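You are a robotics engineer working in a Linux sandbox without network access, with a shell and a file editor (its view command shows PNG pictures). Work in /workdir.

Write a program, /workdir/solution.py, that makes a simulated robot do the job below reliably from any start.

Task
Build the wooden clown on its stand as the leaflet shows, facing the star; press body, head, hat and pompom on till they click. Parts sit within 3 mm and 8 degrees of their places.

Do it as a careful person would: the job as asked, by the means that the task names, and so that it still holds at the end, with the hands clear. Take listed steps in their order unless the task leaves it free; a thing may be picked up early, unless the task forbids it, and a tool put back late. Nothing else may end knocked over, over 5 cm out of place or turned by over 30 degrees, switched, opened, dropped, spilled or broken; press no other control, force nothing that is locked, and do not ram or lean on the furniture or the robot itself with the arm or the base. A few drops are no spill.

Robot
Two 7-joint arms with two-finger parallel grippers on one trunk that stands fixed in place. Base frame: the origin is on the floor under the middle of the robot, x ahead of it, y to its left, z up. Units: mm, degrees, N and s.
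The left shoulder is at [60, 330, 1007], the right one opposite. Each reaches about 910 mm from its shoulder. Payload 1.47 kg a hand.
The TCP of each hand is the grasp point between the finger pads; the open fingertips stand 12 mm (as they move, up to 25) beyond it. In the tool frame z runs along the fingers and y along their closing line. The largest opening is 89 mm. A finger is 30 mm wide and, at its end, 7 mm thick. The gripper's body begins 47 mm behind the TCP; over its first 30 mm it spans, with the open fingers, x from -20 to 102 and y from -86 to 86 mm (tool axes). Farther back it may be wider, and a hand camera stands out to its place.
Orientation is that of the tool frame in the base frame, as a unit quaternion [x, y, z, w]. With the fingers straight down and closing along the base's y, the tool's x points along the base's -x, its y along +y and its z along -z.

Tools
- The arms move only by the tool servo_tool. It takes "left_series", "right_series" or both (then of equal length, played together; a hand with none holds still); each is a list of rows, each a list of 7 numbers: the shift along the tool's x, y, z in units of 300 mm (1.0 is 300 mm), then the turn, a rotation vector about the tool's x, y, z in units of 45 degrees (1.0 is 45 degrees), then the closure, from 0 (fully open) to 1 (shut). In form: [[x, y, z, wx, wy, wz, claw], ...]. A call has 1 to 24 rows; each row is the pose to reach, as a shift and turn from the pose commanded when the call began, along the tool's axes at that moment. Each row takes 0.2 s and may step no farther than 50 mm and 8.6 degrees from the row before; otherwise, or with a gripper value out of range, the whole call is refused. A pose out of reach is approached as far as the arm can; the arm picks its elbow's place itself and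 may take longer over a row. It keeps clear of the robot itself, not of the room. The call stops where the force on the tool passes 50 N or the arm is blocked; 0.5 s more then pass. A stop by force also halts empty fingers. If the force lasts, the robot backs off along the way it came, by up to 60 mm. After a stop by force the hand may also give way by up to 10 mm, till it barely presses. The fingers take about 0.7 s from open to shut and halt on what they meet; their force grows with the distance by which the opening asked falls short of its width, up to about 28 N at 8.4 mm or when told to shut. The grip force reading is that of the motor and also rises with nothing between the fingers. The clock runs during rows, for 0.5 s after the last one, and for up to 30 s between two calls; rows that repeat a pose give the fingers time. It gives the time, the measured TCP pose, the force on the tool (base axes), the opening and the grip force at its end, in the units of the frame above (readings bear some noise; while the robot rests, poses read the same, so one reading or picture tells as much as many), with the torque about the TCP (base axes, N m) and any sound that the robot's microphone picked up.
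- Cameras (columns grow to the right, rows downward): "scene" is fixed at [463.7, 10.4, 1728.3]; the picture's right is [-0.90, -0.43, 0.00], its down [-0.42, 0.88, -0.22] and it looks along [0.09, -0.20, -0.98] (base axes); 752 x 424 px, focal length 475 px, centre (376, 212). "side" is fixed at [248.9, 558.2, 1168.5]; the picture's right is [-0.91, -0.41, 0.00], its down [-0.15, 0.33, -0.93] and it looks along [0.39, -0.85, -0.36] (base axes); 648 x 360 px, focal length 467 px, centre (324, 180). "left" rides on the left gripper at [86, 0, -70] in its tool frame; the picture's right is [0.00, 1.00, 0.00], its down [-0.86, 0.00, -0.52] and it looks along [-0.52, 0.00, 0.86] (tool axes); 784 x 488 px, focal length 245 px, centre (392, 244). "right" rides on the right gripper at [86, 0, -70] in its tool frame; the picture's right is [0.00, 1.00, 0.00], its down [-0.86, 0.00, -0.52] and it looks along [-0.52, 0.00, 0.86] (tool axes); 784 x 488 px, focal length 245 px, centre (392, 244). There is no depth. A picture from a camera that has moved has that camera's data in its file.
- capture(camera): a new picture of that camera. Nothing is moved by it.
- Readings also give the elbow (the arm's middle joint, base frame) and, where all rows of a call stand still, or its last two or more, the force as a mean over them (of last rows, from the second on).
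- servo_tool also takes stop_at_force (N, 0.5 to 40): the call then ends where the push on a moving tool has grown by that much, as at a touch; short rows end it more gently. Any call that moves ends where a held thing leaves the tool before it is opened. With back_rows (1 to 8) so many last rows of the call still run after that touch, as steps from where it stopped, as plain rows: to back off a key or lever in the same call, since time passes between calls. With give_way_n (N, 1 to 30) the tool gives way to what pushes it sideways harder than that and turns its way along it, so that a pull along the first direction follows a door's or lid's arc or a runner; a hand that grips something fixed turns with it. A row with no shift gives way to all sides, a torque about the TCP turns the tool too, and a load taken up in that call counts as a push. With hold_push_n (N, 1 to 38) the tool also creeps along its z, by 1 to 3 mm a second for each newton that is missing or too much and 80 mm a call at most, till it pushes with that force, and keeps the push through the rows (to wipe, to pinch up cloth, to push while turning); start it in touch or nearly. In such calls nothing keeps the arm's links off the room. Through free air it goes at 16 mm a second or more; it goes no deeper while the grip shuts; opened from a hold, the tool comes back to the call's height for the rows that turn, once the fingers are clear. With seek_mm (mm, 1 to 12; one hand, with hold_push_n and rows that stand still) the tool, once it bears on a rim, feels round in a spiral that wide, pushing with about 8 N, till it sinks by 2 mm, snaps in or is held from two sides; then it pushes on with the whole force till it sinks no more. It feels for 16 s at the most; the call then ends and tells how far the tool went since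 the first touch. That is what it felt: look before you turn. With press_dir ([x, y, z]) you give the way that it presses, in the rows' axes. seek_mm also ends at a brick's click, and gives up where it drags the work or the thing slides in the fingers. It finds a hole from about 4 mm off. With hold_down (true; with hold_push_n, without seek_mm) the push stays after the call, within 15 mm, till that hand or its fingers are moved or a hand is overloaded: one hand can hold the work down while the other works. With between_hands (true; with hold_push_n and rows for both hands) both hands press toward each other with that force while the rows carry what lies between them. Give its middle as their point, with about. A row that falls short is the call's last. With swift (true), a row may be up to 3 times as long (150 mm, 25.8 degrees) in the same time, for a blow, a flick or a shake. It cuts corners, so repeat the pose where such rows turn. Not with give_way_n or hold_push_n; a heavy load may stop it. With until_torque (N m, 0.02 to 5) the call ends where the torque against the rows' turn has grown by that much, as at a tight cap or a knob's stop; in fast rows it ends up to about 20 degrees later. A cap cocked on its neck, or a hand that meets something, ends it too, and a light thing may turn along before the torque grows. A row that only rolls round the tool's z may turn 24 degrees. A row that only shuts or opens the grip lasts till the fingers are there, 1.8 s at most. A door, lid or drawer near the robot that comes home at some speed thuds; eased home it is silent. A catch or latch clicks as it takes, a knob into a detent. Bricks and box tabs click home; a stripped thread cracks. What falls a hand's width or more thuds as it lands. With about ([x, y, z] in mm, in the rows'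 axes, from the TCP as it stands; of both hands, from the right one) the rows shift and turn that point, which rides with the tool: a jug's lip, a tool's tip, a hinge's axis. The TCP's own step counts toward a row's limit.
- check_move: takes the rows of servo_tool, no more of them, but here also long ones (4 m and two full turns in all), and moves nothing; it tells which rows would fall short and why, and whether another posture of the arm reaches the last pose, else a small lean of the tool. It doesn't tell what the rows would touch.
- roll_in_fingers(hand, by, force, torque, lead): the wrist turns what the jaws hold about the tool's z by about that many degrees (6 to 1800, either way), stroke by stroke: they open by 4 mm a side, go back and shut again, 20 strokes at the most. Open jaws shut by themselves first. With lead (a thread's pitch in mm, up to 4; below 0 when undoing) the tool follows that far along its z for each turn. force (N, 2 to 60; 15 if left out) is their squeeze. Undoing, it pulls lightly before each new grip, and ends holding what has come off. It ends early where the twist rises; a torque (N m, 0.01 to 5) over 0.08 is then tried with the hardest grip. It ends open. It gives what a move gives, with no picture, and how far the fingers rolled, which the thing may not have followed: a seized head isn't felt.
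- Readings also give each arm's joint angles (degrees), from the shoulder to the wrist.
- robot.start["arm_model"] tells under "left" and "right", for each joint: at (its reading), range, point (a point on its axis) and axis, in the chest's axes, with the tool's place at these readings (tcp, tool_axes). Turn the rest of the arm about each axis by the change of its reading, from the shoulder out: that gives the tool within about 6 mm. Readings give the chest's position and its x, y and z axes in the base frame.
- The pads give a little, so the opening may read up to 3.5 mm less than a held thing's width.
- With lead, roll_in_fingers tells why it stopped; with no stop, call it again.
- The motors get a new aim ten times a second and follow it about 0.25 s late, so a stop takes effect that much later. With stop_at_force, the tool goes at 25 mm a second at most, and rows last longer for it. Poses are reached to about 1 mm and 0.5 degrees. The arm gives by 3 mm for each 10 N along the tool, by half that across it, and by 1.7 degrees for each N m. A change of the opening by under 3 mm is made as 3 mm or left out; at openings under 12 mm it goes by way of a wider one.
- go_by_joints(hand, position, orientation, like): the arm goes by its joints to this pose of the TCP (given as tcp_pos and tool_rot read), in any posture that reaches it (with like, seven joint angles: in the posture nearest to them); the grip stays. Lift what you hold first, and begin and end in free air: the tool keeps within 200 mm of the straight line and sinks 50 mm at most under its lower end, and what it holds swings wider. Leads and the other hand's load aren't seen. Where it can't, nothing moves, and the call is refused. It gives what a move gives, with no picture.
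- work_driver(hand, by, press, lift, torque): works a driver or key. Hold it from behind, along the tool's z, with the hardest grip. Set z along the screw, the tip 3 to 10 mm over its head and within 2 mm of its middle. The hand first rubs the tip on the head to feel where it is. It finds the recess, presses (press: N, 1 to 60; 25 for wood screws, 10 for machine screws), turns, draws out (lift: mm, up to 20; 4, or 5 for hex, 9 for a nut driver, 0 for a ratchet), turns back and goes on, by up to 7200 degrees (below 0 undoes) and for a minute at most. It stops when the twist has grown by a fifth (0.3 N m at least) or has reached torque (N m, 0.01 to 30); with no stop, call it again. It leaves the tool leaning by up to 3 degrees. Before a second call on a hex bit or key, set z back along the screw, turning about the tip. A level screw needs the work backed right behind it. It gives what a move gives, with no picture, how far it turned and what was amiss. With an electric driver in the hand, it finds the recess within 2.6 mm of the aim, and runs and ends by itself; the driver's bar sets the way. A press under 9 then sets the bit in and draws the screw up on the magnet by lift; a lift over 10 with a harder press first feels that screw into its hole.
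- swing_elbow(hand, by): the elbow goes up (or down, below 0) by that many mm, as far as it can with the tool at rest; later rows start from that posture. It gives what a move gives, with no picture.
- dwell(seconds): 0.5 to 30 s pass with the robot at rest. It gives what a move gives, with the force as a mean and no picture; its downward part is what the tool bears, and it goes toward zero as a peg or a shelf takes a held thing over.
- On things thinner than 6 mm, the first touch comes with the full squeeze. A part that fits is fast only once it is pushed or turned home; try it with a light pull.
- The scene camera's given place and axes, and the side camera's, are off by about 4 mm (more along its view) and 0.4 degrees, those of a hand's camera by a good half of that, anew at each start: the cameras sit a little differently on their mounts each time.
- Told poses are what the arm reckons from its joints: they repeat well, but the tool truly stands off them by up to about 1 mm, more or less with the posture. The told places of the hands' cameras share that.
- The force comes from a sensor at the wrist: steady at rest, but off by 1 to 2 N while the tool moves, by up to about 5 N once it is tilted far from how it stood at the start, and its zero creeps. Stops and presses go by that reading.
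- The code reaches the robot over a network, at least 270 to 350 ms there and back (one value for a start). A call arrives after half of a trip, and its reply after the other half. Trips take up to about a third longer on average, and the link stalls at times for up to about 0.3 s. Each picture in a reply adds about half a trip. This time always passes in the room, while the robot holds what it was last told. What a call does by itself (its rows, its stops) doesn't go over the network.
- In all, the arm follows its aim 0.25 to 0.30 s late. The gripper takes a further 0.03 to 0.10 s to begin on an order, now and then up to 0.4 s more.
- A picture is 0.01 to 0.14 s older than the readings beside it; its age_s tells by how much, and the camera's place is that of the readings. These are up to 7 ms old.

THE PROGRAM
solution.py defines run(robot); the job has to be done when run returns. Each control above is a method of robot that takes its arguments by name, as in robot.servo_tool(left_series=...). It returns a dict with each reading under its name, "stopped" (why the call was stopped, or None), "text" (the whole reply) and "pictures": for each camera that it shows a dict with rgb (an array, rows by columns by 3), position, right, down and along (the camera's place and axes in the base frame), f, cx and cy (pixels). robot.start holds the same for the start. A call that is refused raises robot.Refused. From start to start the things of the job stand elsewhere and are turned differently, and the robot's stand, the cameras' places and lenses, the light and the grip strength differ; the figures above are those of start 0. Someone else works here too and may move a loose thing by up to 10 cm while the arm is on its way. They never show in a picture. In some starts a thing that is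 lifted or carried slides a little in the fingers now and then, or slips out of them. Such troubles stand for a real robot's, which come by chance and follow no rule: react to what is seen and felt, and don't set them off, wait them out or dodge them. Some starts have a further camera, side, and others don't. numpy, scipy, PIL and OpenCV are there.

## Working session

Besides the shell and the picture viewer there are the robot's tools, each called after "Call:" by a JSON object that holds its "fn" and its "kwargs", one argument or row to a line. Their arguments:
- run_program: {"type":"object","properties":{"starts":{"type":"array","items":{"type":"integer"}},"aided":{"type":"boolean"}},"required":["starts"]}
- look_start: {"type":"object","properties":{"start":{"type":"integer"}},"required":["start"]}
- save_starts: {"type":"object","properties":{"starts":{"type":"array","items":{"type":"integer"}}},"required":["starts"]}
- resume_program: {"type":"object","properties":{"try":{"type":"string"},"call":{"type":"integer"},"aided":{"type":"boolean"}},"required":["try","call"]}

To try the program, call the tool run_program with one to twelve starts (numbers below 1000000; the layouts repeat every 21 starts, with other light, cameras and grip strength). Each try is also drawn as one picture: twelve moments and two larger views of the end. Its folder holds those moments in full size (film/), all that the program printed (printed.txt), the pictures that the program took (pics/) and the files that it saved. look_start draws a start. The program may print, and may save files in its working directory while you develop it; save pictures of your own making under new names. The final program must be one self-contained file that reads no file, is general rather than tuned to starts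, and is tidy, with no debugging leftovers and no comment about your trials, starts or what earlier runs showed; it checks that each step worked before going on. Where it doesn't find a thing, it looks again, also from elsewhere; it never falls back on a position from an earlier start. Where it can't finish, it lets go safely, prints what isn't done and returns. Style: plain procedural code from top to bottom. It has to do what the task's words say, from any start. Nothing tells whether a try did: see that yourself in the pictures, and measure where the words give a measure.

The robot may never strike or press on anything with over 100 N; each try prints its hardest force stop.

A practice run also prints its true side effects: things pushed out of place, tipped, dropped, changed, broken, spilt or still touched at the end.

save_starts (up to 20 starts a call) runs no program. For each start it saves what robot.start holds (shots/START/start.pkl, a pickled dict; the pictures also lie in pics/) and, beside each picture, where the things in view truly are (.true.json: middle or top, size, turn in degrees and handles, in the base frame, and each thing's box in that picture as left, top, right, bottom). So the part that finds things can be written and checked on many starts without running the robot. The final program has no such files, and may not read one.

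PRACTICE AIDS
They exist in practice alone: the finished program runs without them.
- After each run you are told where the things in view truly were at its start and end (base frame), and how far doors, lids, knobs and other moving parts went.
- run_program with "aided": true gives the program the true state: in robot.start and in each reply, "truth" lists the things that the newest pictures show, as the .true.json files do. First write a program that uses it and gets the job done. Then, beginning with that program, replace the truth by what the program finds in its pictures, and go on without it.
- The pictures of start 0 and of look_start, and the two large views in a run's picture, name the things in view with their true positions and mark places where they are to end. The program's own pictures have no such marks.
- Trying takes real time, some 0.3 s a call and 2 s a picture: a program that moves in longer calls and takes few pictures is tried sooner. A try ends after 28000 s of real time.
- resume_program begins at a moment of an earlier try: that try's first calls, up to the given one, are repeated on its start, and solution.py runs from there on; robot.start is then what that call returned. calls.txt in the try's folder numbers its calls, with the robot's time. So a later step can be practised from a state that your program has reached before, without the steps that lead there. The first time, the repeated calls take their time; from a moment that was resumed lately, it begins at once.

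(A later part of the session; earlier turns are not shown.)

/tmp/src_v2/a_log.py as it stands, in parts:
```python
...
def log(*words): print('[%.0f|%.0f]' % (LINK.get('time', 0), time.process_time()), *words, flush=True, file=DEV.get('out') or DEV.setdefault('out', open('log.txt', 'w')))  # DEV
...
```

```bash
cd /workdir && sed -n 160,285p src/g_hands.py
```

```text
def slid_pose(hand, pictures):
    """Of the poses to which a held part may have slid or rolled, the one that best agrees with the pictures."""
    arm, count = ARMS[hand], 400
    kind, grips = arm['load']['kind'], arm['grip'][None]
    pads, spine = frame((fingertip(arm['opening']) - 6) * UP), frame(8 * UP)
    for scale in (1, 0.6, 0.3, 0.15):
        steps = RNG.normal(0, scale, (count, 7)) * (4, 0.3, 4, 4, 18, 4, 30 * (kind == 'arm'))
        grips = (pads @ frame(steps[:, :3], from_vector(steps[:, 3:6])) @ invert(pads) @ grips[np.arange(count) % len(grips)]
                 @ spine @ frame(rotation=turn('X', steps[:, 6])) @ invert(spine))
        grips = grips[np.argsort(-likeness(pictures, kind, arm['pose'] @ grips))[:10]]
    return arm['pose'] @ grips[0]


def measure_hold(hand, pictures):
    """Finds how a part sits in a hand, and tells whether it has slid much.  One picture only shows a clear slide."""
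    arm = ARMS[hand]
    part, around = arm['load'], known_things(arm['load'])
    kind = part['kind']
    best = snug = refine(pictures, dict(part), around, (4, 3, 2, 2), hand, hold_leeway(hand))
    margin = (0.03 if kind in PLAIN else 0.1) * (1 + (len(pictures) == 1))
    for pose in [part['pose']] + ([slid_pose(hand, pictures)] if snug['support'] < 0.7 or kind == 'arm' else []):
        rival = refine(pictures, dict(part, pose=pose), around, (8, 6, 4, 3, 2), hand, hold_leeway(hand, False))
        log('  rival score %.2f support %.2f against %.2f %.2f' % (rival['score'], rival['support'], best['score'], best['support']), truth_error(rival))  # DEV
        if rival['support'] > max(best['support'] + margin, 0.5) and rival['score'] > best['score']:
            best = rival
    side, height, tilt, spin = misfit(kind, best['pose'], part['pose'])
    slid = length(centre_of(best) - centre_of(part)) > 4 or max(tilt, abs(spin)) > 11
    change = invert(arm['pose']) @ best['pose'] @ invert(arm['grip'])  # DEV
    log('hold', kind, len(pictures), 'support %.2f of %d score %.2f' % (best['support'], best['shown'], best['score']), 'shift', (centre_of(best) - centre_of(part)) @ arm['pose'][:3, :3], 'turn', to_vector(change[:3, :3]), truth_error(best), 'LOOSE' * (best is not snug), 'SLID' * int(slid))  # DEV
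    if is_missing(best):
        carry_loads(take_readings(LINK['robot'].dwell(seconds=1.5)))
        if abs(arm['opening'] - arm['width']) > 4 or len(pictures) > 1 and best['support'] < 0.25:
            put_away(hand)
            raise Setback('the %s is not seen in the %s hand' % (kind, hand))
    elif best is not snug or len(pictures) > 1:
        arm['grip'], part['pose'] = invert(arm['pose']) @ best['pose'], best['pose']
        return slid
    return False


def check_hold(hand, pictures):
    if measure_hold(hand, pictures):
        raise Setback('the %s has slid in the fingers' % ARMS[hand]['load']['kind'])


def measure_seat(part, seat, pictures, hand):
    """Fits a part with the stand and with what carries it; gives its seat in the base frame, as a hand reckons."""
    stand, carrier = the('stand'), the(STEPS[part['kind']]['carrier'])
    things = [part, stand] + [carrier] * (carrier is not stand)
    leeways = [hold_leeway(hand) if holder_of(part) else PLACED_LEEWAY, STAND_LEEWAY, CARRIER_LEEWAY]
    formers = [thing['pose'] for thing in things]
    fit(pictures, things, leeways[:len(things)], known_things(*things), (6, 4, 3, 2, 2), hand)
    log('  fitted', ' '.join('%s %.2f/%d %s' % (t['kind'], t['support'], t['shown'], truth_error(t)) for t in things), 'spread', part.get('spread', np.zeros(6)).round(1))  # DEV
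    if is_missing(carrier):
        for thing, pose in zip(things, formers):
            thing['pose'] = pose
        stand['lost'] = True
        raise Setback('the stand is not where it was')
    move_stand(formers[1], things)
    if holder_of(part):
        ARMS[hand]['grip'] = invert(ARMS[hand]['pose']) @ part['pose']
    return place_of(part['kind'], seat)


def hanging_pose(kind, place, pictures):
    """Of the poses in which a part may hang on its peg, the one that best agrees with the pictures."""
    count, entry = 500, STEPS[kind]['entry']
    steps = np.c_[RNG.uniform(0, entry, count), RNG.normal(0, 3, (count, 2)), RNG.uniform(-180, 180, count)]
    steps[::2, 0] = 0
    for scale in (1, 0.4, 0):
        poses = place @ frame(np.clip(steps[:, :1], 0, entry + 2) * UP, turn('XYZ', *steps[:, 1:].T))
        order = np.argsort(-likeness(pictures, kind, poses))
        steps = steps[order[np.arange(count) % 10]] + RNG.normal(0, scale, (count, 4)) * (3, 3, 3, 8)
    return poses[order[0]]


def judge_seat(part, pictures):
    """Notes as a placed part's fault what the pictures show to be wrong with it; more lenient after each correction."""
    kind, hand, around = part['kind'], pictures[0]['hand'], known_things(part)
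    part['pose'] = place_of(kind, part['seat'])
    place = measure_seat(part, part['seat'], pictures, hand)
    if part['support'] < 0.75:
        rival = dict(kind=kind, pose=hanging_pose(kind, place, pictures))
        refine(pictures, rival, around, (4, 3, 2, 2), hand, (np.eye(3), (1, 1, 2), (4, 4, 8)))
        log('  hanging support %.2f against %.2f' % (rival['support'], part['support']), truth_error(rival))  # DEV
        if rival['support'] > max(part['support'] + 0.1, 0.5):
            part.update(pose=rival['pose'], support=rival['support'])
    side, height, tilt, spin = misfit(kind, part['pose'], place)
    leniency = min(part.get('corrections', 0), 3)
    if is_missing(part) or side > 4 or tilt > 25:
        part['fault'] = 'is off its peg'
    elif kind in CLICKING and not part['clicked']:
        part['fault'] = 'has not clicked'
    elif height > 2.1 + 0.3 * leniency or abs(spin) > 3.5 + 1.3 * leniency:
        part['fault'] = 'sits askew'
    else:
        part['fault'] = None
    log('SEAT', kind, 'side %.1f height %.1f tilt %.1f spin %.1f' % (side, height, tilt, spin), part['fault'], 'TRUE', true_seat(part))  # DEV
    return place


# ---------------------------------------------------------------- handling

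def go_to(hand, pose, posture):
    joints, reached = inverse(hand, pose, posture, 14)
    if not reached[0]:
        raise Setback('the %s arm does not reach' % hand)
    travel(hand, joints[0])


def feel_to(hand, goal, force=6.0, stride=5.0):
    """Moves the tool straight to a pose, or till it touches, and leaves no push; tells how far it stays short."""
    arm = ARMS[hand]
    free = arm['force']
    for _ in range(4):
        before = arm['pose'][:3, 3]
        stopped = glide(hand, [goal], stride, stop_at_force=force)['stopped']
        short = (goal - arm['pose'])[:3, 3]
        if not stopped or length(arm['pose'][:3, 3] - before) < 1.5:
            break
    if not stopped and length(short) > 1.2 and (free - arm['force']) @ unit(short) > 1.5:
        glide(hand, [shifted(arm['pose'], -0.8 * short)])
    return length(short)
```

```bash
cd /workdir && cat src/d_arms.py
```

```text
# ---------------------------------------------------------------- arms

JOINT_LOW = np.array([-165, -105, -165, 30, -165, -75, -168.0])
JOINT_HIGH = np.array([165, 108, 165, 170, 165, 140, 168.0])
LINK_RADII = np.array([65, 65, 68, 62, 62, 58, 52, 46, 42, 48, 56, 54, 56, 48, 46.0])
EMPTY = 1.5            # fingers that shut further than this hold nothing


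class Setback(Exception):
    """A step did not work as planned and has to be planned anew."""


class NoWay(Setback):
    """An arm was not moved, as no free way was found for it."""


def take_readings(reply):
    for hand in HANDS:
        ARMS[hand].update(
            pose=frame(reply[hand + '_tcp_pos'], Rotation.from_quat(reply[hand + '_tool_rot']).as_matrix()),
            joints=np.array(reply[hand + '_joint angles']), opening=reply[hand + '_width'],
            force=np.array(reply[hand + '_force']))
    LINK['time'] = reply['time']  # DEV
    heard = reply.get('text', '').partition('heard:')[2].partition('\n')[0]
    if heard: log('HEARD', heard)  # DEV
    LINK['clicks'] = LINK.get('clicks', 0) + ('snap' in heard or 'click' in heard)
    return reply


def load_arms(start):
    chest = np.array(start['chest position'])
    for hand in HANDS:
        model = start['arm_model'][hand]
        axes = unit(np.array(model['axis'], float))
        tool = Rotation.from_matrix(np.array(model['tool_axes']).T).as_matrix()
        ARMS[hand] = dict(zero=np.array(model['at']), axes=axes, pivots=np.array(model['point']) + chest,
                          skews=np.array([np.cross(np.eye(3), axis) for axis in axes]),
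                          tool=frame(np.array(model['tcp']) + chest, tool),
                          claw=0.0, mount=np.eye(4), load=None)
    take_readings(start)


def forward(hand, joints):
    """Tool poses for rows of joint angles, with a point on each joint's axis and that axis."""
    arm = ARMS[hand]
    angles = np.radians(np.atleast_2d(joints) - arm['zero'])[..., None, None]
    rotation, shift = np.tile(np.eye(3), (len(angles), 1, 1)), 0
    pivots, axes = [], []
    for i, skew in enumerate(arm['skews']):
        pivots.append(rotation @ arm['pivots'][i] + shift)
        axes.append(rotation @ arm['axes'][i])
        rotation = rotation @ (np.eye(3) + np.sin(angles[:, i]) * skew + (1 - np.cos(angles[:, i])) * (skew @ skew))
        shift = pivots[-1] - rotation @ arm['pivots'][i]
    return frame(shift, rotation) @ arm['tool'], np.stack(pivots, 1), np.stack(axes, 1)


def inverse(hand, poses, seed=None, rounds=30):
    """Joint angles for tool poses, and which are reached.  The elbow is kept upright and off the wall."""
    poses = poses.reshape(-1, 4, 4)
    joints = np.tile([0.0, 30, 0, 80, 0, 45, 0], (len(poses), 1))
    if seed is None:
        side = 1 if hand == 'right' else -1
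        joints[:, 0] = side * heading(poses[:, :3, 3] - 200 * poses[:, :3, 2] - ARMS[hand]['pivots'][0])
        rest = np.swapaxes(forward(hand, joints)[0][:, :3, :3], 1, 2) @ poses[:, :3, :3]
        roll = np.arctan2(rest[:, 1, 0] - rest[:, 0, 1], rest[:, 0, 0] + rest[:, 1, 1])
        joints[:, 6] = np.clip(side * np.degrees(roll), -165, 165)
    else:
        joints[:] = seed
    for step in range(rounds):
        now, pivots, axes = forward(hand, joints)
        error = np.c_[(poses[:, :3, 3] - now[:, :3, 3]) / 250,
                      np.radians(to_vector(poses[:, :3, :3] @ np.swapaxes(now[:, :3, :3], 1, 2)))]
        columns = np.concatenate([np.cross(axes, now[:, None, :3, 3] - pivots) / 250, axes], 2)
        jacobian = np.swapaxes(columns, 1, 2)
        early = step < rounds - 6
        pull = -np.radians(joints) * [0, 0, 0.3, 0, 0.09, 0, 0] * (early and seed is None)
        if early and hand == 'right':
            forearm = pivots[:, 3] + 40 * axes[:, 4] - 72 * axes[:, 3]
            inward = np.cross(axes[:, :3], forearm[:, None] - pivots[:, :3])[..., 1]
            pull[:, :3] += inward * np.maximum(0, ROOM['wall'] + 135 - forearm[:, 1:2]) / 50000
        damped = jacobian @ columns + np.eye(6) * (0.01 if early else 1e-4)
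        change = columns @ np.linalg.solve(damped, error[..., None] - jacobian @ pull[..., None])
        change = np.degrees(change[..., 0] + pull)
        change *= np.minimum(1, 20 / (np.abs(change).max(1, keepdims=True) + 1e-9))
        joints = np.clip(joints + change, JOINT_LOW, JOINT_HIGH)
    now = forward(hand, joints)[0]
    return joints, (length(poses[:, :3, 3] - now[:, :3, 3]) < 1) & (np.abs(poses - now)[:, :3, :3].max((1, 2)) < 0.006)


def strain(joints):
    """Grows from nothing as postures near a joint's limit or a straight arm."""
    slack = np.minimum(joints - JOINT_LOW, JOINT_HIGH - joints)
    return (np.maximum(0, 1 - slack / 20) ** 2).sum(-1)


def link_balls(hand, joints):
    """Tool poses, and the centres of balls (with LINK_RADII) that cover the arm."""
    poses, pivots, axes = forward(hand, joints)
    side = 1 if hand == 'left' else -1
    shoulder, elbow, wrist = pivots[:, 1], pivots[:, 3], pivots[:, 4]
    upper, fore, elbow_out, wrist_out = (side * axes[:, i] * sign for i, sign in ((2, -1), (4, -1), (3, 1), (5, 1)))
    flange, knuckle = (poses[:, :3, 3] - back * poses[:, :3, 2] for back in (150, 250))
    return poses, np.stack([
        shoulder + 130 * upper, shoulder + 215 * upper, elbow - 20 * elbow_out, elbow + 72 * elbow_out,
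        wrist - 310 * fore + 55 * elbow_out, wrist - 245 * fore + 20 * elbow_out, wrist - 180 * fore,
        wrist - 120 * fore + 55 * wrist_out, wrist - 60 * fore + 80 * wrist_out, wrist + 70 * wrist_out,
        wrist - 15 * wrist_out, (wrist + knuckle) / 2, knuckle, (knuckle + flange) / 2, flange], 1)


def room_gap(points):
    """How far points are from the table top, the side wall and the leaflets that lean back."""
    height = points[..., 2] - ROOM['top']
    return np.minimum(np.minimum(height, points[..., 1] - ROOM['wall']),
                      (np.interp(points[..., 1], *ROOM['leaflet']) - points[..., 0]) * 0.96 + height * 0.28)


def hand_points(opening):
    opening = round(opening)
    if ('skin', opening) not in MODELS:
        pieces = hand_pieces(opening)
        MODELS['skin', opening] = np.concatenate([surface(pieces[:6], 4)[0], surface(pieces[6:], 9)[0]]
                                                 + [piece['corners'] for piece in pieces])
    return MODELS['skin', opening]


def hand_gap(poses, opening, points, most=60.0):
    """How far a hand at each of these poses stays from some points, up to most."""
    gaps = np.full(len(poses), float(most))
    if not len(poses):
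        return gaps
    spots = poses[:, :3, 3]
    points = points[((points > spots.min(0) - 180 - most) & (points < spots.max(0) + 180 + most)).all(1)]
    for start in range(0, len(poses) if len(points) else 0, 64):
        back = invert(poses[start:start + 64]).astype(np.float32)
        x, y, z = np.swapaxes(back[:, :3, :3] @ points.T.astype(np.float32) + back[:, :3, 3:], 0, 1)
        y = np.abs(y)
        near = (z < 26 + most) & (z > -160 - most) & (y < opening / 2 + 48 + most) & (np.abs(x - 30) < 88 + most)
        near &= (z < -45 + most) | ((np.abs(x) < 19 + most) & (y < opening / 2 + 42 + most))
        owner = start + np.nonzero(near)[0]
        pieces = hand_pieces(opening)
        np.minimum.at(gaps, owner, distance_to(pieces[:10:2] + pieces[10:], np.c_[x[near], y[near], z[near]]))
    return gaps


def points_of(things, spacing=None):
    points = np.concatenate([apply(thing['pose'], MODELS[thing['kind']]['points']) for thing in things]
                            + [np.zeros((0, 3))])
    return points if spacing is None else points[thin_out(points, spacing)]


def known_things(*but):
    return [thing for thing in THINGS if not thing.get('lost') and all(thing is not other for other in but)]


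def standing_things():
    return [thing for thing in known_things() if all(thing is not ARMS[hand]['load'] for hand in HANDS)]


def arm_gaps(hand, joints, obstacles, other_joints=None):
    """How far an arm's links, short of the hand, stay from the room, some points and the other arm."""
    poses, balls = link_balls(hand, joints)
    gaps = (room_gap(balls) - LINK_RADII).min(1)
    high = obstacles[obstacles[:, 2] > balls[..., 2].min() - 120]
    if len(high):
        high = high[thin_out(high, 15)]
        gaps = np.minimum(gaps, (length(balls[:, 6:, None] - high).min(2) - LINK_RADII[6:]).min(1))
    if other_joints is not None:
        other_poses, others = link_balls(OTHER[hand], other_joints)
        apart = length(balls[:, :, None] - others[:, None]) - LINK_RADII[:, None] - LINK_RADII
        gaps = np.minimum(gaps, apart.min((1, 2)))
        for tools, links in ((poses, others), (other_poses, balls)):
            for back, radius in ((0, 35), (70, 60)):
                apart = length(backed(tools, back)[:, None, :3, 3] - links) - LINK_RADII - radius
                gaps = np.minimum(gaps, apart[:, :-2].min(1))
    return gaps


def free_gaps(hand, joints, obstacles, other_joints=None):
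    """How far an arm, its hand and its load stay from everything, the other arm included."""
    arm, other = ARMS[hand], ARMS[OTHER[hand]]
    other_joints = other['joints'] if other_joints is None else other_joints
    other_pose, other_balls = link_balls(OTHER[hand], other_joints)
    beside = [obstacles, apply(other_pose[0], hand_points(other['opening']))]
    if other['load'] is not None:
        beside.append(apply(other_pose[0] @ other['grip'], MODELS[other['load']['kind']]['points'][::4]))
    beside = np.concatenate(beside)
    poses = forward(hand, joints)[0]
    corners = np.concatenate([piece['corners'] for piece in hand_pieces(arm['opening'])])
    gaps = np.minimum(arm_gaps(hand, joints, beside, other_joints), hand_gap(poses, arm['opening'], beside))
    if arm['load'] is not None:
        model = MODELS[arm['load']['kind']]
        corners = np.concatenate([corners, apply(arm['grip'], model['hull'][thin_out(model['hull'], 8)])])
        for i, local in enumerate(apply(invert(poses @ arm['grip']), beside)):
            near = local[length(local - model['middle']) < model['radius'] + 30]
            gaps[i] = distance_to(model['core'], near).min(initial=gaps[i])
    corners = apply(poses, corners)
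    gaps = np.minimum(gaps, (length(corners[:, :, None] - other_balls[0]) - LINK_RADII).min((1, 2)))
    return np.minimum(gaps, room_gap(corners).min(1))


def all_obstacles():
    return np.concatenate([points_of(standing_things(), 6), ROOM['clutter']])


def leg_is_free(hand, start, end, obstacles):
    """Whether the straight way between two postures keeps clear, and keeps a load over the table."""
    way = np.linspace(start, end, int(np.abs(end - start).max() / 3) + 3)
    gaps = free_gaps(hand, way, obstacles)
    near_ends = [gaps[i] - 3 + 0.4 * np.abs(way - way[i]).max(1) for i in (0, -1)]
    reach = forward(hand, way)[0][:, 0, 3]
    over = ARMS[hand]['load'] is None or reach.min() > min(ROOM['front'] + 30, reach[0], reach[-1]) - 15
    return over and (gaps >= np.minimum(20, np.minimum(*near_ends))).all()


def route(hand, goal):
    """Postures that lead the arm freely to a goal: straight, else raised, else by detours grown from both ends."""
    ends, obstacles = np.array([ARMS[hand]['joints'], goal]), all_obstacles()
    if leg_is_free(hand, *ends, obstacles):
        return [goal]
    poses, enough = forward(hand, ends)[0], np.minimum(20, free_gaps(hand, ends, obstacles))
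    back = unit(ARMS[hand]['pivots'][0] - poses[:, :3, 3]) * [1, 1, 0]
    outs = [[[end]] for end in ends]
    for rise, draw, retreat in ((40, 0, 0), (90, 0, 0), (0, 0, 60), (40, 50, 0), (150, 30, 0), (90, 90, 0), (30, 0, 130)):
        raised, reached = inverse(hand, shifted(backed(poses, retreat), rise * UP + draw * back), ends, 14)
        reached &= free_gaps(hand, raised, obstacles) >= enough
        fresh = [end for end in (0, 1) if reached[end] and leg_is_free(hand, ends[end], raised[end], obstacles)]
        for end in fresh:
            outs[end].append([ends[end], raised[end]])
        if fresh and leg_is_free(hand, outs[0][-1][-1], outs[1][-1][-1], obstacles):
            return outs[0][-1][1:] + outs[1][-1][::-1]
    for attempt in range(200):
        a, b = (out[RNG.integers(len(out))] for out in outs)
        stray = RNG.normal(0, 0.6 + attempt / 120, 7) * [14, 12, 14, 12, 20, 20, 20]
        middle = np.clip(a[-1] + (b[-1] - a[-1]) * RNG.uniform(0.1, 0.9) + stray, JOINT_LOW + 3, JOINT_HIGH - 3)
        if free_gaps(hand, middle[None], obstacles)[0] > 30:
            free = [leg_is_free(hand, way[-1], middle, obstacles) for way in (a, b)]
            if all(free):
                return a[1:] + [middle] + b[::-1]
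            for out, way, reached in zip(outs, (a, b), free):
                if reached and attempt > 40 and len(way) < 4:
                    out.append(way + [middle])
    raise NoWay('no free way for the %s arm' % hand)


def hop_size(hand, start, end, most):
    """The share of a leg that go_by_joints can take at once, with the tool near its straight line."""
    hops = np.ceil(np.abs(end - start).max() / most + 1e-6)
    while hops < 10:
        spots = forward(hand, np.linspace(start, start + (end - start) / hops, 12))[0][:, :3, 3]
        if (length(spots - np.linspace(spots[0], spots[-1], 12)).max() < 110
                and spots[:, 2].min() > spots[[0, -1], 2].min() - 25):
            break
        hops += 1
    return 1 / hops


def travel(hand, goal):
    """Takes an arm to a posture through free air."""
    arm, most = ARMS[hand], 100.0
    way = route(hand, goal)
    for _ in range(60):
        share = hop_size(hand, arm['joints'], way[0], most)
        hop = share * (way[0] - arm['joints'])
        posture = arm['joints'] + hop
        pose = forward(hand, posture)[0][0]
        try:
            reply = take_readings(LINK['robot'].go_by_joints(
                hand=hand, position=pose[:3, 3].tolist(), like=posture.tolist(),
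                orientation=Rotation.from_matrix(pose[:3, :3]).as_quat().tolist()))
            most = min(100.0, 1.3 * most)
        except LINK['robot'].Refused as refusal:
            log('refused', hand, arm['joints'], posture, 'other', ARMS[OTHER[hand]]['joints'], refusal)  # DEV
            if np.abs(hop).max() > 15:
                most = 0.6 * np.abs(hop).max()
                continue
            reply = glide(hand, [pose], stop_at_force=10)
        log('hop', hand, pose[:3, 3], 'q', posture.round(), 'dq', (arm['joints'] - posture).round(), reply['stopped'])  # DEV
        carry_loads(reply)
        if reply['stopped'] or length(arm['pose'][:3, 3] - pose[:3, 3]) > 15:
            log('STOPPED', remarks(reply), arm['pose'][:3, 3], pose[:3, 3])  # DEV
            raise Setback('the %s arm was stopped on its way' % hand)
        if np.abs(arm['joints'] - posture).max() > 40:
            way = route(hand, goal)
        elif share == 1:
            way = way[1:]
            if not way:
                return carry_loads(take_readings(LINK['robot'].dwell(seconds=0.5)))
    raise Setback('the %s arm does not arrive' % hand)


def carry_loads(reply):
    """Moves what the hands hold along with them, and notices when it is gone."""
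    if 'left the tool' in (reply['stopped'] or ''):
        take_readings(LINK['robot'].dwell(seconds=2))
    for hand in HANDS:
        arm = ARMS[hand]
        part = arm['load']
        if part is not None:
            part['pose'] = arm['pose'] @ arm['grip']
            if arm['opening'] < EMPTY:
                arm['load'] = None
                part.update(lost='seat' not in part, fallen=True, looked=False)
                raise Setback('the %s slipped out of the %s hand' % (part['kind'], hand))


def glide(hand, goals, stride=25.0, rest=0, **options):
    """Moves the tool along straight lines through some poses, by at most stride mm a row."""
    arm = ARMS[hand]
    here, way = arm['pose'], []
    for goal in goals:
        shift, swing = goal[:3, 3] - here[:3, 3], to_vector(goal[:3, :3] @ here[:3, :3].T)
        count = int(max(1, np.ceil(length(shift) / stride), np.ceil(length(swing) / 5)))
        shares = np.arange(1, count + 1)[:, None] / count
        way += list(frame(here[:3, 3] + shares * shift, from_vector(shares * swing) @ here[:3, :3]))
        here = goal
    way += [here] * rest
    here = arm['pose']
    while way:
        steps = invert(here) @ np.array(way[:24])
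        rows = np.c_[steps[:, :3, 3] / 300, to_vector(steps[:, :3, :3]) / 45, np.full(len(steps), arm['claw'])]
        reply = take_readings(LINK['robot'].servo_tool(**{hand + '_series': rows.tolist()}, **options))
        here, way = way[:24][-1], way[24:]
        log('glide', hand, arm['pose'][:3, 3], 'err', arm['pose'][:3, 3] - here[:3, 3], 'F', arm['force'], 'w', arm['opening'], (reply['stopped'] or '')[:90])  # DEV
        carry_loads(reply)
        if reply['stopped']:
            break
    return reply


def set_opening(hand, opening):
    """Moves the fingers and waits for them; an opening of nothing grips with full force."""
    ARMS[hand]['claw'] = float(np.clip(1 - opening / FULL_OPENING, 0, 1))
    return glide(hand, [ARMS[hand]['pose']], rest=2)


def snapshot(hand):
    """A picture from a hand's camera, with the places of both hands in it."""
    arm = ARMS[hand]
    shot = LINK['robot'].capture(camera=hand)
    picture = picture_from(shot['pictures'][hand])
    arm['pose'] = picture['told'] @ invert(CAMERA_MOUNT)
    carry_loads(shot)
    picture.update(hand=hand, pose=picture['told'] @ arm['mount'],
                   hands=[(hand_pieces(ARMS[h]['opening'])[:10 if h == hand else None], ARMS[h]['pose']) for h in HANDS])
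    if 'table' in arm:
        develop(picture, arm['table'])
    keep(picture, shot)  # DEV
    return picture


def picture_from(shot):
    axes = Rotation.from_matrix(np.array([shot['right'], shot['down'], shot['along']]).T).as_matrix()
    pose = frame(shot['position'], axes)
    return dict(raw=shot['rgb'], told=pose, pose=pose, f=shot['f'], centre=np.array([shot['cx'], shot['cy']], float),
                hand=None, hands=[])
```

```bash
cd /workdir && cat src/f_plan.py
```

```text
# ---------------------------------------------------------------- planning grips

TIP_SPOTS = ((0, 5.2), (0, 3.8), (11.2, 3.5), (-11.2, 3.5))    # on the pad: off its middle, and back from its tip
DEEP_SPOTS = ((0, 12), (0, 6), (8, 7), (-8, 7))
PINCHES = dict(     # where the pads meet a part, its width there, their closing line, and an axis that this may turn about
    shoe=[((0, 0, 6.5), 20.8, 0, None), ((0, -9.4, 5.2), 23.0, 0, None), ((0, -18.8, 5.2), 23.0, 0, None),
          ((0, -10, 5.2), 40.9, 1, None)],
    frill=[((0, 0, 6.5), 25.8, 0, None)], bead=[((0, 0, 12), 25.6, 0, None)],
    body=[((0, 0, 18), 58.4, 0, None), ((0, 0, 18), 37.6, 1, None)],
    arm=[((3, 0, 8), 15.0, 1, 0), ((18, 0, 8), 14.2, 1, 0), ((28, 0, 8), 13.6, 1, 0),
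         ((19.1, 0, 8), 53.8, 0, None)],
    ruff=[((0, 0, 6.5), 53.0, 0, None)], head=[((0, 0, 20), 46.4, 0, 2)], hair=[((0, 0, 6.5), 44.0, 0, None)],
    hat=[((0, 0, 6.5), 29.0, 0, None)], pompom=[((0, 0, 6.5), 17.0, 0, None)],
    balloon=[((0, 0, 101), 26.7, 0, None), ((0, 0, 64), 4.9, 0, None), ((0, 0, 45), 4.9, 0, None)])
PLAY = 8.0             # by so much the fingers open wider than a part, at least
BACK_OFF = 45.0        # from so far back along the fingers a hand comes in
HOVER = 14.0           # so high over its peg a part is lined up
LIFT = 35.0            # so high a part is raised before it is carried off
REGRIP_COST = 7.0


def grips_for(part, odd=False):
    """Ways to hold a part: the tool's poses in the part's frame, the widths held, and a cost for slight holds.

    Odd grips come from above in random ways, some of them askew, for a part that is hard to get at.
    """
    kind, up = part['kind'], part['pose'][2, :3]
    spots = np.array(DEEP_SPOTS if kind in ('bead', 'body', 'head', 'balloon') else TIP_SPOTS, float)
    pitches = np.arange(0, 181 if kind in ROUND else 360, 15.0)
    found = []
    for middle, width, closing, axis in PINCHES[kind]:
        lines = np.eye(3)[[closing]]
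        awkward = 2 * (kind == 'arm' and (closing == 0 or middle[0] < 10)) + 0.5 * (kind == 'shoe' and middle[1] < -9.5)
        if axis is not None:
            level = unit(np.cross(np.eye(3)[axis], up + 1e-3))
            lines = from_vector(np.arange(0, 180, 15.0)[:, None] * np.eye(3)[axis]) @ level
        down = np.eye(3)[2 if axis is None else axis] * -1
        axes = np.stack([np.cross(lines, down), lines, np.tile(down, (len(lines), 1))], -1)
        axes = (axes[:, None, None] @ turn('YZ', pitches[:, None], np.array([0, 180]))).reshape(-1, 3, 3)
        for askew in (0, 8, 25) if odd else (0,):
            tried = axes
            if odd:
                tried = np.repeat(axes[(axes[:, :, 2] @ up < -0.2) & (np.abs(axes[:, :, 1] @ up) < 0.2)], 5, 0)
                swings = RNG.uniform(-1, 1, (2, len(tried), 1))
                tried = from_vector(askew * swings[0] * up) @ tried @ from_vector(swings[1] * (0, 8, 0))
            held = frame(np.c_[-spots[:, 0], 0 * spots[:, 0], spots[:, 1] - fingertip(width)])
            tools = (frame(middle, tried[:, None]) @ held).reshape(-1, 4, 4)
            slight = np.tile(4 / np.minimum(15 - np.abs(spots[:, 0]), spots[:, 1]), len(tried)) + askew / 12
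            span = width + 8 * (askew > 10)
            fits = hand_gap(tools, span + 4, MODELS[kind]['points'][::2], 2) > 0.8
            found.append((tools[fits], np.full(fits.sum(), span), slight[fits] + awkward))
    return [np.concatenate(column) for column in zip(*found)]


def flip(kind):
    """Turns a two-sided ring over, in its own frame."""
    return frame(2 * MODELS[kind]['middle'][2] * UP, turn('X', 180))


def alike_poses(kind, pose):
    """All the poses in which a part fills the same place."""
    if kind not in ROUND:
        return pose[None]
    up = pose[2, :3]
    spins = frame(rotation=turn('Z', np.arange(0, 360, 15.0) + (heading(up) + 90 if abs(up[2]) < 0.9 else 0)))
    return pose @ (np.r_[spins, spins @ flip(kind)] if kind in TWO_SIDED and up[2] < 0.7 else spins)


def rate(hand, tools, widths, obstacles, rise, alone=False):
    """What it costs a hand to hold something at each tool pose, to back off and to rise; and its postures."""
    costs, postures = np.full(len(tools), np.inf), np.zeros((len(tools), 7))
    wrists = backed(tools, 250)[:, :3, 3]
    near = np.flatnonzero((length(wrists - ARMS[hand]['pivots'][1]) < 740) & (room_gap(wrists) > 55))
    smear = np.concatenate([obstacles - drop * UP for drop in np.linspace(0, rise, int(rise / 5) + 2)])
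    smear = np.concatenate([obstacles, smear[thin_out(smear, 3)]])
    smear = smear[smear[:, 2] > ROOM['top']]
    for width in np.unique(widths[near]):
        live = near[widths[near] == width]
        for opening in (width, width + PLAY):
            corners = np.concatenate([piece['corners'] for piece in hand_pieces(opening)])
            live = live[room_gap(apply(tools[live], corners[:16])).min(1) > 1]
            live = live[room_gap(apply(tools[live], corners[16:])).min(1) > 3]
        if not len(live):
            continue
        joints, reached = inverse(hand, tools[live])
        live, joints = live[reached], joints[reached]
        gaps = hand_gap(tools[live], width + PLAY, smear, 12)
        live, joints, gaps = live[gaps > 1], joints[gaps > 1], gaps[gaps > 1]
        if not len(live):
            continue
        fine = hand_gap(backed(tools[live], BACK_OFF / 2), width + PLAY, obstacles, 12) > 1
        effort, room = 0, 60
        for poses in (tools[live], backed(tools[live], BACK_OFF), shifted(tools[live], rise * UP)):
            moved, reached = inverse(hand, poses, joints, 9)
            fine &= reached & (np.abs(moved - joints).max(1) < 40)
            effort = np.maximum(effort, strain(moved))
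            room = np.minimum(room, arm_gaps(hand, moved, obstacles, None if alone else ARMS[OTHER[hand]]['parked']))
        sight = angle_between(tools[live, :3, :3] @ (-1, 0, 1), -UP)
        cost = (4 * effort + 3 * np.maximum(0, 1 - gaps / 8) ** 2 + 3 * np.maximum(0, 1 - room / 40) ** 2
                + 0.5 * (sight / 45) ** 2)
        costs[live], postures[live] = np.where(fine & (room > 8), cost, np.inf), joints
    return costs, postures


def rate_places(hand, places, grips, widths, obstacles, rise):
    """For rows of alike part poses and some grips: the least costs, with their part poses and postures."""
    tools = places[:, None] @ grips[None, :, None]
    costs, postures = rate(hand, tools.reshape(-1, 4, 4), np.broadcast_to(widths[:, None], tools.shape[:3]).ravel(),
                           obstacles, rise)
    costs = costs.reshape(tools.shape[:3])
    row, grip, best = np.arange(len(places))[:, None], np.arange(len(grips)), costs.argmin(2)
    return costs.min(2), places[row, best], postures.reshape(costs.shape + (7,))[row, grip, best]


def holder_of(part):
    return next((hand for hand in HANDS if ARMS[hand]['load'] is part), None)


def obstacles_besides(part):
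    return np.concatenate([points_of([thing for thing in standing_things() if thing is not part]), ROOM['clutter']])


def rate_seats(hand, part, seats, grips, widths):
    """Like rate_places, for the best of some seats.  A ring may be let go higher up its peg, at a cost."""
    kind, obstacles, entry = part['kind'], obstacles_besides(part), STEPS[part['kind']]['entry']
    costs, places, postures = np.full(len(grips), np.inf), np.zeros((len(grips), 4, 4)), np.zeros((len(grips), 7))
    highest = 22 if kind == 'shoe' else (entry - 7) * (kind in LOOSE)
    for drop in [drop for drop in (0, 6, 13, 22, 33) if drop <= highest]:
        toll = np.sqrt(drop / 4) * (1 if kind in ROUND else 2.5)
        open_ = np.flatnonzero(costs > toll + 1)
        rows = np.concatenate([alike_poses(kind, shifted(seat, drop * UP)) for seat in seats])[None]
        cost, place, posture = (column[0] for column in
                                rate_places(hand, rows, grips[open_], widths[open_], obstacles, entry - drop + HOVER))
        better = cost + toll < costs[open_]
        chosen = open_[better]
        costs[chosen], places[chosen], postures[chosen] = cost[better] + toll, place[better], posture[better]
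    return costs, places, postures


def free_spots(part, count):
    """Roomy spots on the table, within easy reach."""
    spots = np.mgrid[ROOM['front'] + 50:730:12, ROOM['wall'] + 110:170:12].reshape(2, -1).T
    taken = obstacles_besides(part)
    room = length(spots[:, None] - taken[thin_out(taken * [1, 1, 0], 6), :2]).min(1) - MODELS[part['kind']]['radius']
    worth = np.where(room > 8, np.minimum(room, 50) - length(spots - (580, -90)) / 12, -np.inf)
    found = []
    while len(found) < count and np.isfinite(worth.max()):
        found.append(np.r_[spots[worth.argmax()], 0])
        worth[length(spots - found[-1][:2]) < 90] = -np.inf
    return found


def resting_places(part):
    """Rows of alike poses in which a part may be set down, and what each costs."""
    kind = part['kind']
    rests, others = [np.eye(3)] * (kind not in ('arm', 'balloon')), MODELS[kind]['rests']
    while len(others) and len(rests) < 4:
        close = angle_between(others[:, None, 2], others[:, 2]) < 25
        common = close.sum(1).argmax()
        if all(angle_between(others[common, 2], rest[2]) > 40 for rest in rests) and not (
                kind in ROUND and any(abs(others[common, 2, 2] - rest[2, 2]) < 0.3 for rest in rests)):
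            rests.append(others[common])
        others = others[~close[common]]
    rows, costs = [], []
    for spot in free_spots(part, 3):
        for rest in rests:
            flat = abs(rest[2, 2]) > 0.95
            for yaw in [0] if flat and kind in ROUND else range(0, 360, 30):
                rows.append(alike_poses(kind, set_on_table(kind, turn('Z', yaw) @ rest, spot)))
                costs.append(0.0 if flat else 2.0)
    widest = max(map(len, rows), default=1)
    return np.array([np.resize(row, (widest, 4, 4)) for row in rows]).reshape(-1, widest, 4, 4), np.array(costs)


def rate_meetings(grips, widths):
    """For each pair of grips what it costs that both hands hold the part at once."""
    gaps = np.full((len(grips), len(grips)), -1.0)
    apart = angle_between(grips[:, None, :3, 2], grips[:, :3, 2])
    for width in np.unique(widths):
        for i in np.flatnonzero(widths == width):
            others = np.flatnonzero(apart[i] > 80)
            points = hand_points(width + PLAY)
            points = apply(grips[i], points[(points[:, 2] > -12) | (np.arange(len(points)) % 4 == 0)])
            for other in np.unique(widths[others]):
                same = others[widths[others] == other]
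                gaps[i, same] = hand_gap(grips[same], other + PLAY, points, 10)
    gaps = np.minimum(gaps, gaps.T)
    return np.where(gaps > 2.5, 4 * np.maximum(0, 1 - gaps / 9) ** 2 + ((apart - 150) / 60) ** 2, np.inf)


def first_holds(part):
    """Grips, their widths, their costs as later grips, and for each hand their rating as the first grip."""
    grips, widths, slight = grips_for(part)
    hand = holder_of(part)
    if hand:
        grips, widths = np.r_[[invert(ARMS[hand]['grip'])], grips], np.r_[ARMS[hand]['width'], widths]
        costs = np.r_[0, np.full(len(slight), np.inf)]
        return grips, widths, np.r_[np.inf, slight], {hand: [costs], OTHER[hand]: [costs + np.inf]}
    lying, obstacles, plain = alike_poses(part['kind'], part['pose'])[None], obstacles_besides(part), len(grips)
    for odd in (False, True):
        if odd:
            grips, widths, slight = map(np.concatenate, zip((grips, widths, slight), grips_for(part, odd)))
        picks = {hand: [column[0] for column in rate_places(hand, lying, grips, widths, obstacles, LIFT)]
                 for hand in HANDS}
        for hand in HANDS:
            picks[hand][0] += slight + part.get('misses', 0) * RNG.random(len(grips))
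        if min(picks[hand][0].min() for hand in HANDS) < 4.5 or part['kind'] in ROUND:
            break
    slight[plain:] = np.inf
    return grips, widths, slight, picks


def plan_moves(part, seats):
    """The cheapest way that takes a part to a seat, by way of other grips if need be, up to where it is let go.

    A move names an action ('pick', 'pass', 'set down' or 'mount'), the hand, the grip with its
    width and, except for passing, the part's pose and the arm's posture.
    """
    grips, widths, slight, picks = first_holds(part)
    index = np.flatnonzero(np.isfinite(np.minimum(*[picks[hand][0] for hand in HANDS])))
    if not len(index):
        raise Setback('no hand can grip the %s where it is' % part['kind'])
    for regrip in (False, True):
        if regrip:
            spare = RNG.permutation(np.flatnonzero(np.isfinite(slight)))[:900]
            ranks = [picks[hand][0] for hand in HANDS] + [np.full(len(grips), np.inf) for hand in HANDS]
            for hand, rank in zip(HANDS, ranks[2:]):
                rank[spare] = rate_seats(hand, part, seats, grips[spare], widths[spare])[0] + slight[spare]
            best = [np.argsort(rank + 1.5 * RNG.random(len(rank)))[:min(50, np.isfinite(rank).sum())] for rank in ranks]
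            index = np.unique(np.concatenate(best + [spare[:50]]))
        mounts = {hand: rate_seats(hand, part, seats, grips[index], widths[index]) for hand in HANDS}
        ways = {hand: mounts[hand][0][None] for hand in HANDS}
        if regrip:
            places, tolls = resting_places(part)
            rests = {hand: rate_places(hand, places, grips[index], widths[index], obstacles_besides(part), LIFT)
                     for hand in HANDS}
            meetings = rate_meetings(grips[index], widths[index])
            for _ in range(3):
                onward = {hand: ways[hand].min(0) + slight[index] + REGRIP_COST for hand in HANDS}
                from_rest = tolls + np.minimum(*[(rests[hand][0] + onward[hand]).min(1) for hand in HANDS])
                ways = {hand: np.r_[mounts[hand][0][None], meetings.T + onward[OTHER[hand]][:, None],
                                    rests[hand][0] + from_rest[:, None]] for hand in HANDS}
        totals = np.array([picks[hand][0][index] + ways[hand].min(0) for hand in HANDS])
        if totals.min() < REGRIP_COST + 3 * (not holder_of(part)):
            break
    if not np.isfinite(totals.min()):
        raise Setback('no way is found to bring the %s to its place' % part['kind'])
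    hand, i = HANDS[totals.min(1).argmin()], totals.min(0).argmin()
    log('plan', part['kind'], hand, 'total %.1f' % totals.min(), 'first %.1f' % picks[hand][0][index[i]], 'grips', len(grips), len(index))  # DEV
    moves = [] if holder_of(part) else [move_of('pick', hand, grips, widths, picks[hand], index[i])]
    while 0 < ways[hand][:, i].argmin() <= len(index):
        hand, i = OTHER[hand], ways[hand][:, i].argmin() - 1
        moves.append(dict(action='pass', hand=hand, grip=grips[index[i]], width=widths[index[i]]))
    row = ways[hand][:, i].argmin() - 1 - len(index)
    action, rated = ('mount', mounts[hand]) if row < 0 else ('set down', [column[row] for column in rests[hand]])
    return moves + [move_of(action, hand, grips[index], widths[index], rated, i)]


def move_of(action, hand, grips, widths, rated, i):
    return dict(action=action, hand=hand, grip=grips[i], width=widths[i], place=rated[1][i], posture=rated[2][i])


def plan_touch(part, grips, widths, slight, goal):
    """The best of some grips for taking a placed part where it is, and moving it a little to a goal."""
    lying, obstacles = alike_poses(part['kind'], part['pose'])[None], obstacles_besides(part)
    change, choices = goal @ invert(part['pose']), []
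    for hand in HANDS:
        rated = [column[0] for column in rate_places(hand, lying, grips, widths, obstacles, 0)]
        costs = rated[0] + slight + part.get('misses', 0) * RNG.random(len(grips))
        live = np.flatnonzero(np.isfinite(costs))
        costs[live] += rate(hand, change @ rated[1][live] @ grips[live], widths[live], obstacles, 0)[0]
        choices.append((costs.min(), move_of('pick', hand, grips, widths, rated, costs.argmin())))
    cost, move = min(choices, key=lambda choice: choice[0])
    log('plan touch', part['kind'], move['hand'], 'cost %.1f' % cost, 'tilt %.0f' % angle_between((move['place'] @ move['grip'])[:3, 2], -UP))  # DEV
    if not np.isfinite(cost):
        raise Setback('no hand gets at the %s in its place' % part['kind'])
    return move


def pressing_grips(kind):
    """Grips of the peg on top of a part in which the lowest edges of the fingertips bear on the part."""
    height, width = CLICKING[kind]
    azimuths, tilts, rolls = np.array(np.meshgrid(np.arange(0, 1 if kind in ROUND else 360, 15.0),
                                                  np.arange(10, 51, 10.0), (0.0, 180.0))).reshape(3, -1)
    corners = np.c_[np.where(rolls == 0, -14, 14), 0 * rolls, 0 * rolls + fingertip(width)]
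    grips = frame((height + 1.2) * UP, aim(azimuths, tilts, rolls)) @ frame(-corners)
    return grips, np.full(len(grips), width), tilts / 15
```

View /workdir/runs/014_start0/film.png

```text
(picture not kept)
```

```bash
cd /workdir && cat > lg <<'EOF'
#!/bin/bash
# lg RUN [level] [from] [to] : compact view of a dev log. level 0: key events; 1: + fits; 2: all
f=runs/$1/log.txt; lv=${2:-0}; a=${3:-0}; b=${4:-99999}
awk -v a=$a -v b=$b -F'[][|]' '{ if ($0 ~ /^\[[0-9]+\|/) t=$2+0; if (t>=a && t<=b) print }' $f | case $lv in
0) grep -E "\] (==|SETBACK|EXCEPTION|SEAT|pressed|STOPPED|HEARD|found again)|^[^[]" | sed -E 's/width [0-9.]+//; s/size \[[^]]*\] //; s/  +/ /g' | cut -c1-170;;
1) grep -v -E "\] (hop|picture|  candidate|glide|watch|refused|  rival|  settle)" | sed -E 's/spread \[.*//; s/  +/ /g' | cut -c1-230;;
*) sed -E 's/  +/ /g' | cut -c1-260;;
esac
EOF
chmod +x lg; ./lg 014_start0 0
```

```text
[92|36] == shoe pick right tilt 0 
[138|36] == shoe mount right tilt 0 
[182|41] SEAT shoe side 0.4 height 0.7 tilt 1.0 spin -0.9 None TRUE [-14.4 -10.2 21. ] tilt 0 yaw 0
[182|49] == shoe pick right tilt 30 
[216|50] == shoe set down right tilt 30 
[234|51] == shoe pick right tilt 0 
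[248|52] == shoe mount right tilt 0 
[295|57] SEAT shoe side 0.7 height 0.6 tilt 1.2 spin 0.7 None TRUE [15.4 -9.4 21. ] tilt 0 yaw 0
[295|60] == frill pick right tilt 15 
[325|60] == frill mount right tilt 15 
[364|64] SEAT frill side 0.9 height -0.3 tilt 0.3 spin 0.0 None TRUE [-14.1 1. 31. ] tilt 0 yaw -142
[364|66] == frill pick right tilt 60 
[393|67] == frill mount right tilt 60 
[442|72] SEAT frill side 0.2 height -0.6 tilt 0.3 spin 0.0 None TRUE [15.3 -0.2 31. ] tilt 0 yaw 47
[442|75] == bead pick right tilt 30 
[478|76] == bead mount right tilt 30 
[522|80] SEAT bead side 0.3 height -0.5 tilt 0.8 spin 0.0 None TRUE [14.3 -0.2 47. ] tilt 0 yaw -27
[522|82] == bead pick right tilt 15 
[554|83] == bead mount right tilt 15 
[605|88] SEAT bead side 0.9 height -0.2 tilt 0.3 spin 0.0 None TRUE [-14.3 0.2 47. ] tilt 0 yaw -119
[605|89] == body pick right tilt 1 
[631|89] == body mount right tilt 90 
[680|93] HEARD snap
[680|93] pressed F [-1. 0.5 16.9] moved [-0.2 0.7 -1.5] asked [ -2.3 -1.1 -13.2] CLICK
[685|94] SEAT body side 0.0 height 0.5 tilt 0.2 spin -0.3 None TRUE [ 0. 0. 97.] tilt 0 yaw 0
[715|96] == arm pick right tilt 64 
[738|97] == arm mount right tilt 79 
[787|102] SEAT arm side 0.6 height -0.7 tilt 3.4 spin 0.0 None TRUE [ 37.9 -0.5 100. ] tilt 6 yaw -1
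[811|105] == arm pick right tilt 41 
[833|105] == arm mount right tilt 72 
[890|112] SEAT arm side 0.5 height -1.0 tilt 3.0 spin 2.7 None TRUE [-38.1 -1.1 100. ] tilt 6 yaw -177
[890|113] == ruff pick right tilt 45 
[925|114] == ruff mount right tilt 45 
[956|120] STOPPED left hand out of reach, approached as far as the arm can: row 5 (row 5: the arm would meet the robot's body; short by 22.0 mm and 4.0 degrees) | left jo
[956|120] SETBACK the left arm was stopped on its way
[956|120] == ruff mount right tilt 45 
[1020|125] SEAT ruff side 0.5 height -0.0 tilt 1.2 spin 0.0 None TRUE [ 0. 0. 117.] tilt 0 yaw -101
[1056|130] == head pick right tilt 11 
[1077|130] == head mount right tilt 105 
[1130|135] HEARD snap
[1130|135] pressed F [-0.9 -1.3 8.8] moved [ 0. -0.2 -3.5] asked [-0.4 -0.7 -8.8] CLICK
[1135|135] SEAT head side 0.4 height 3.2 tilt 2.9 spin -1.3 sits askew TRUE [ -0.8 -3.9 152. ] tilt 3 yaw 1
[1164|137] SEAT head side 0.2 height 3.6 tilt 2.7 spin 1.2 sits askew TRUE [ -0.8 -3.9 152. ] tilt 3 yaw 1
[1208|143] SEAT head side 0.4 height 2.7 tilt 0.2 spin -0.1 sits askew TRUE [ 0.4 -3.1 152. ] tilt 0 yaw 0
[1259|149] SEAT head side 0.9 height 2.7 tilt 0.5 spin 0.1 None TRUE [ 0.4 -3.1 152. ] tilt 1 yaw 0
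[1259|151] == hair pick right tilt 45 
[1278|151] == hair mount right tilt 45 
[1336|157] SEAT hair side 0.6 height 0.1 tilt 1.1 spin 0.0 None TRUE [ -0.2 -1. 166. ] tilt 1 yaw 37
[1336|158] == hat pick right tilt 45 
[1369|161] == hat mount right tilt 45 
[1423|167] HEARD snap
[1423|167] pressed F [-1.4 -0.6 4.3] moved [-0.4 0.1 -1.3] asked [-0.1 -0. -4.4] CLICK
[1428|167] SEAT hat side 0.4 height 0.4 tilt 0.7 spin 0.0 None TRUE [ -1. 0.2 187. ] tilt 1 yaw -173
[1545|177] SETBACK the pompom is nowhere to be seen
[1656|186] SETBACK the pompom is nowhere to be seen
```

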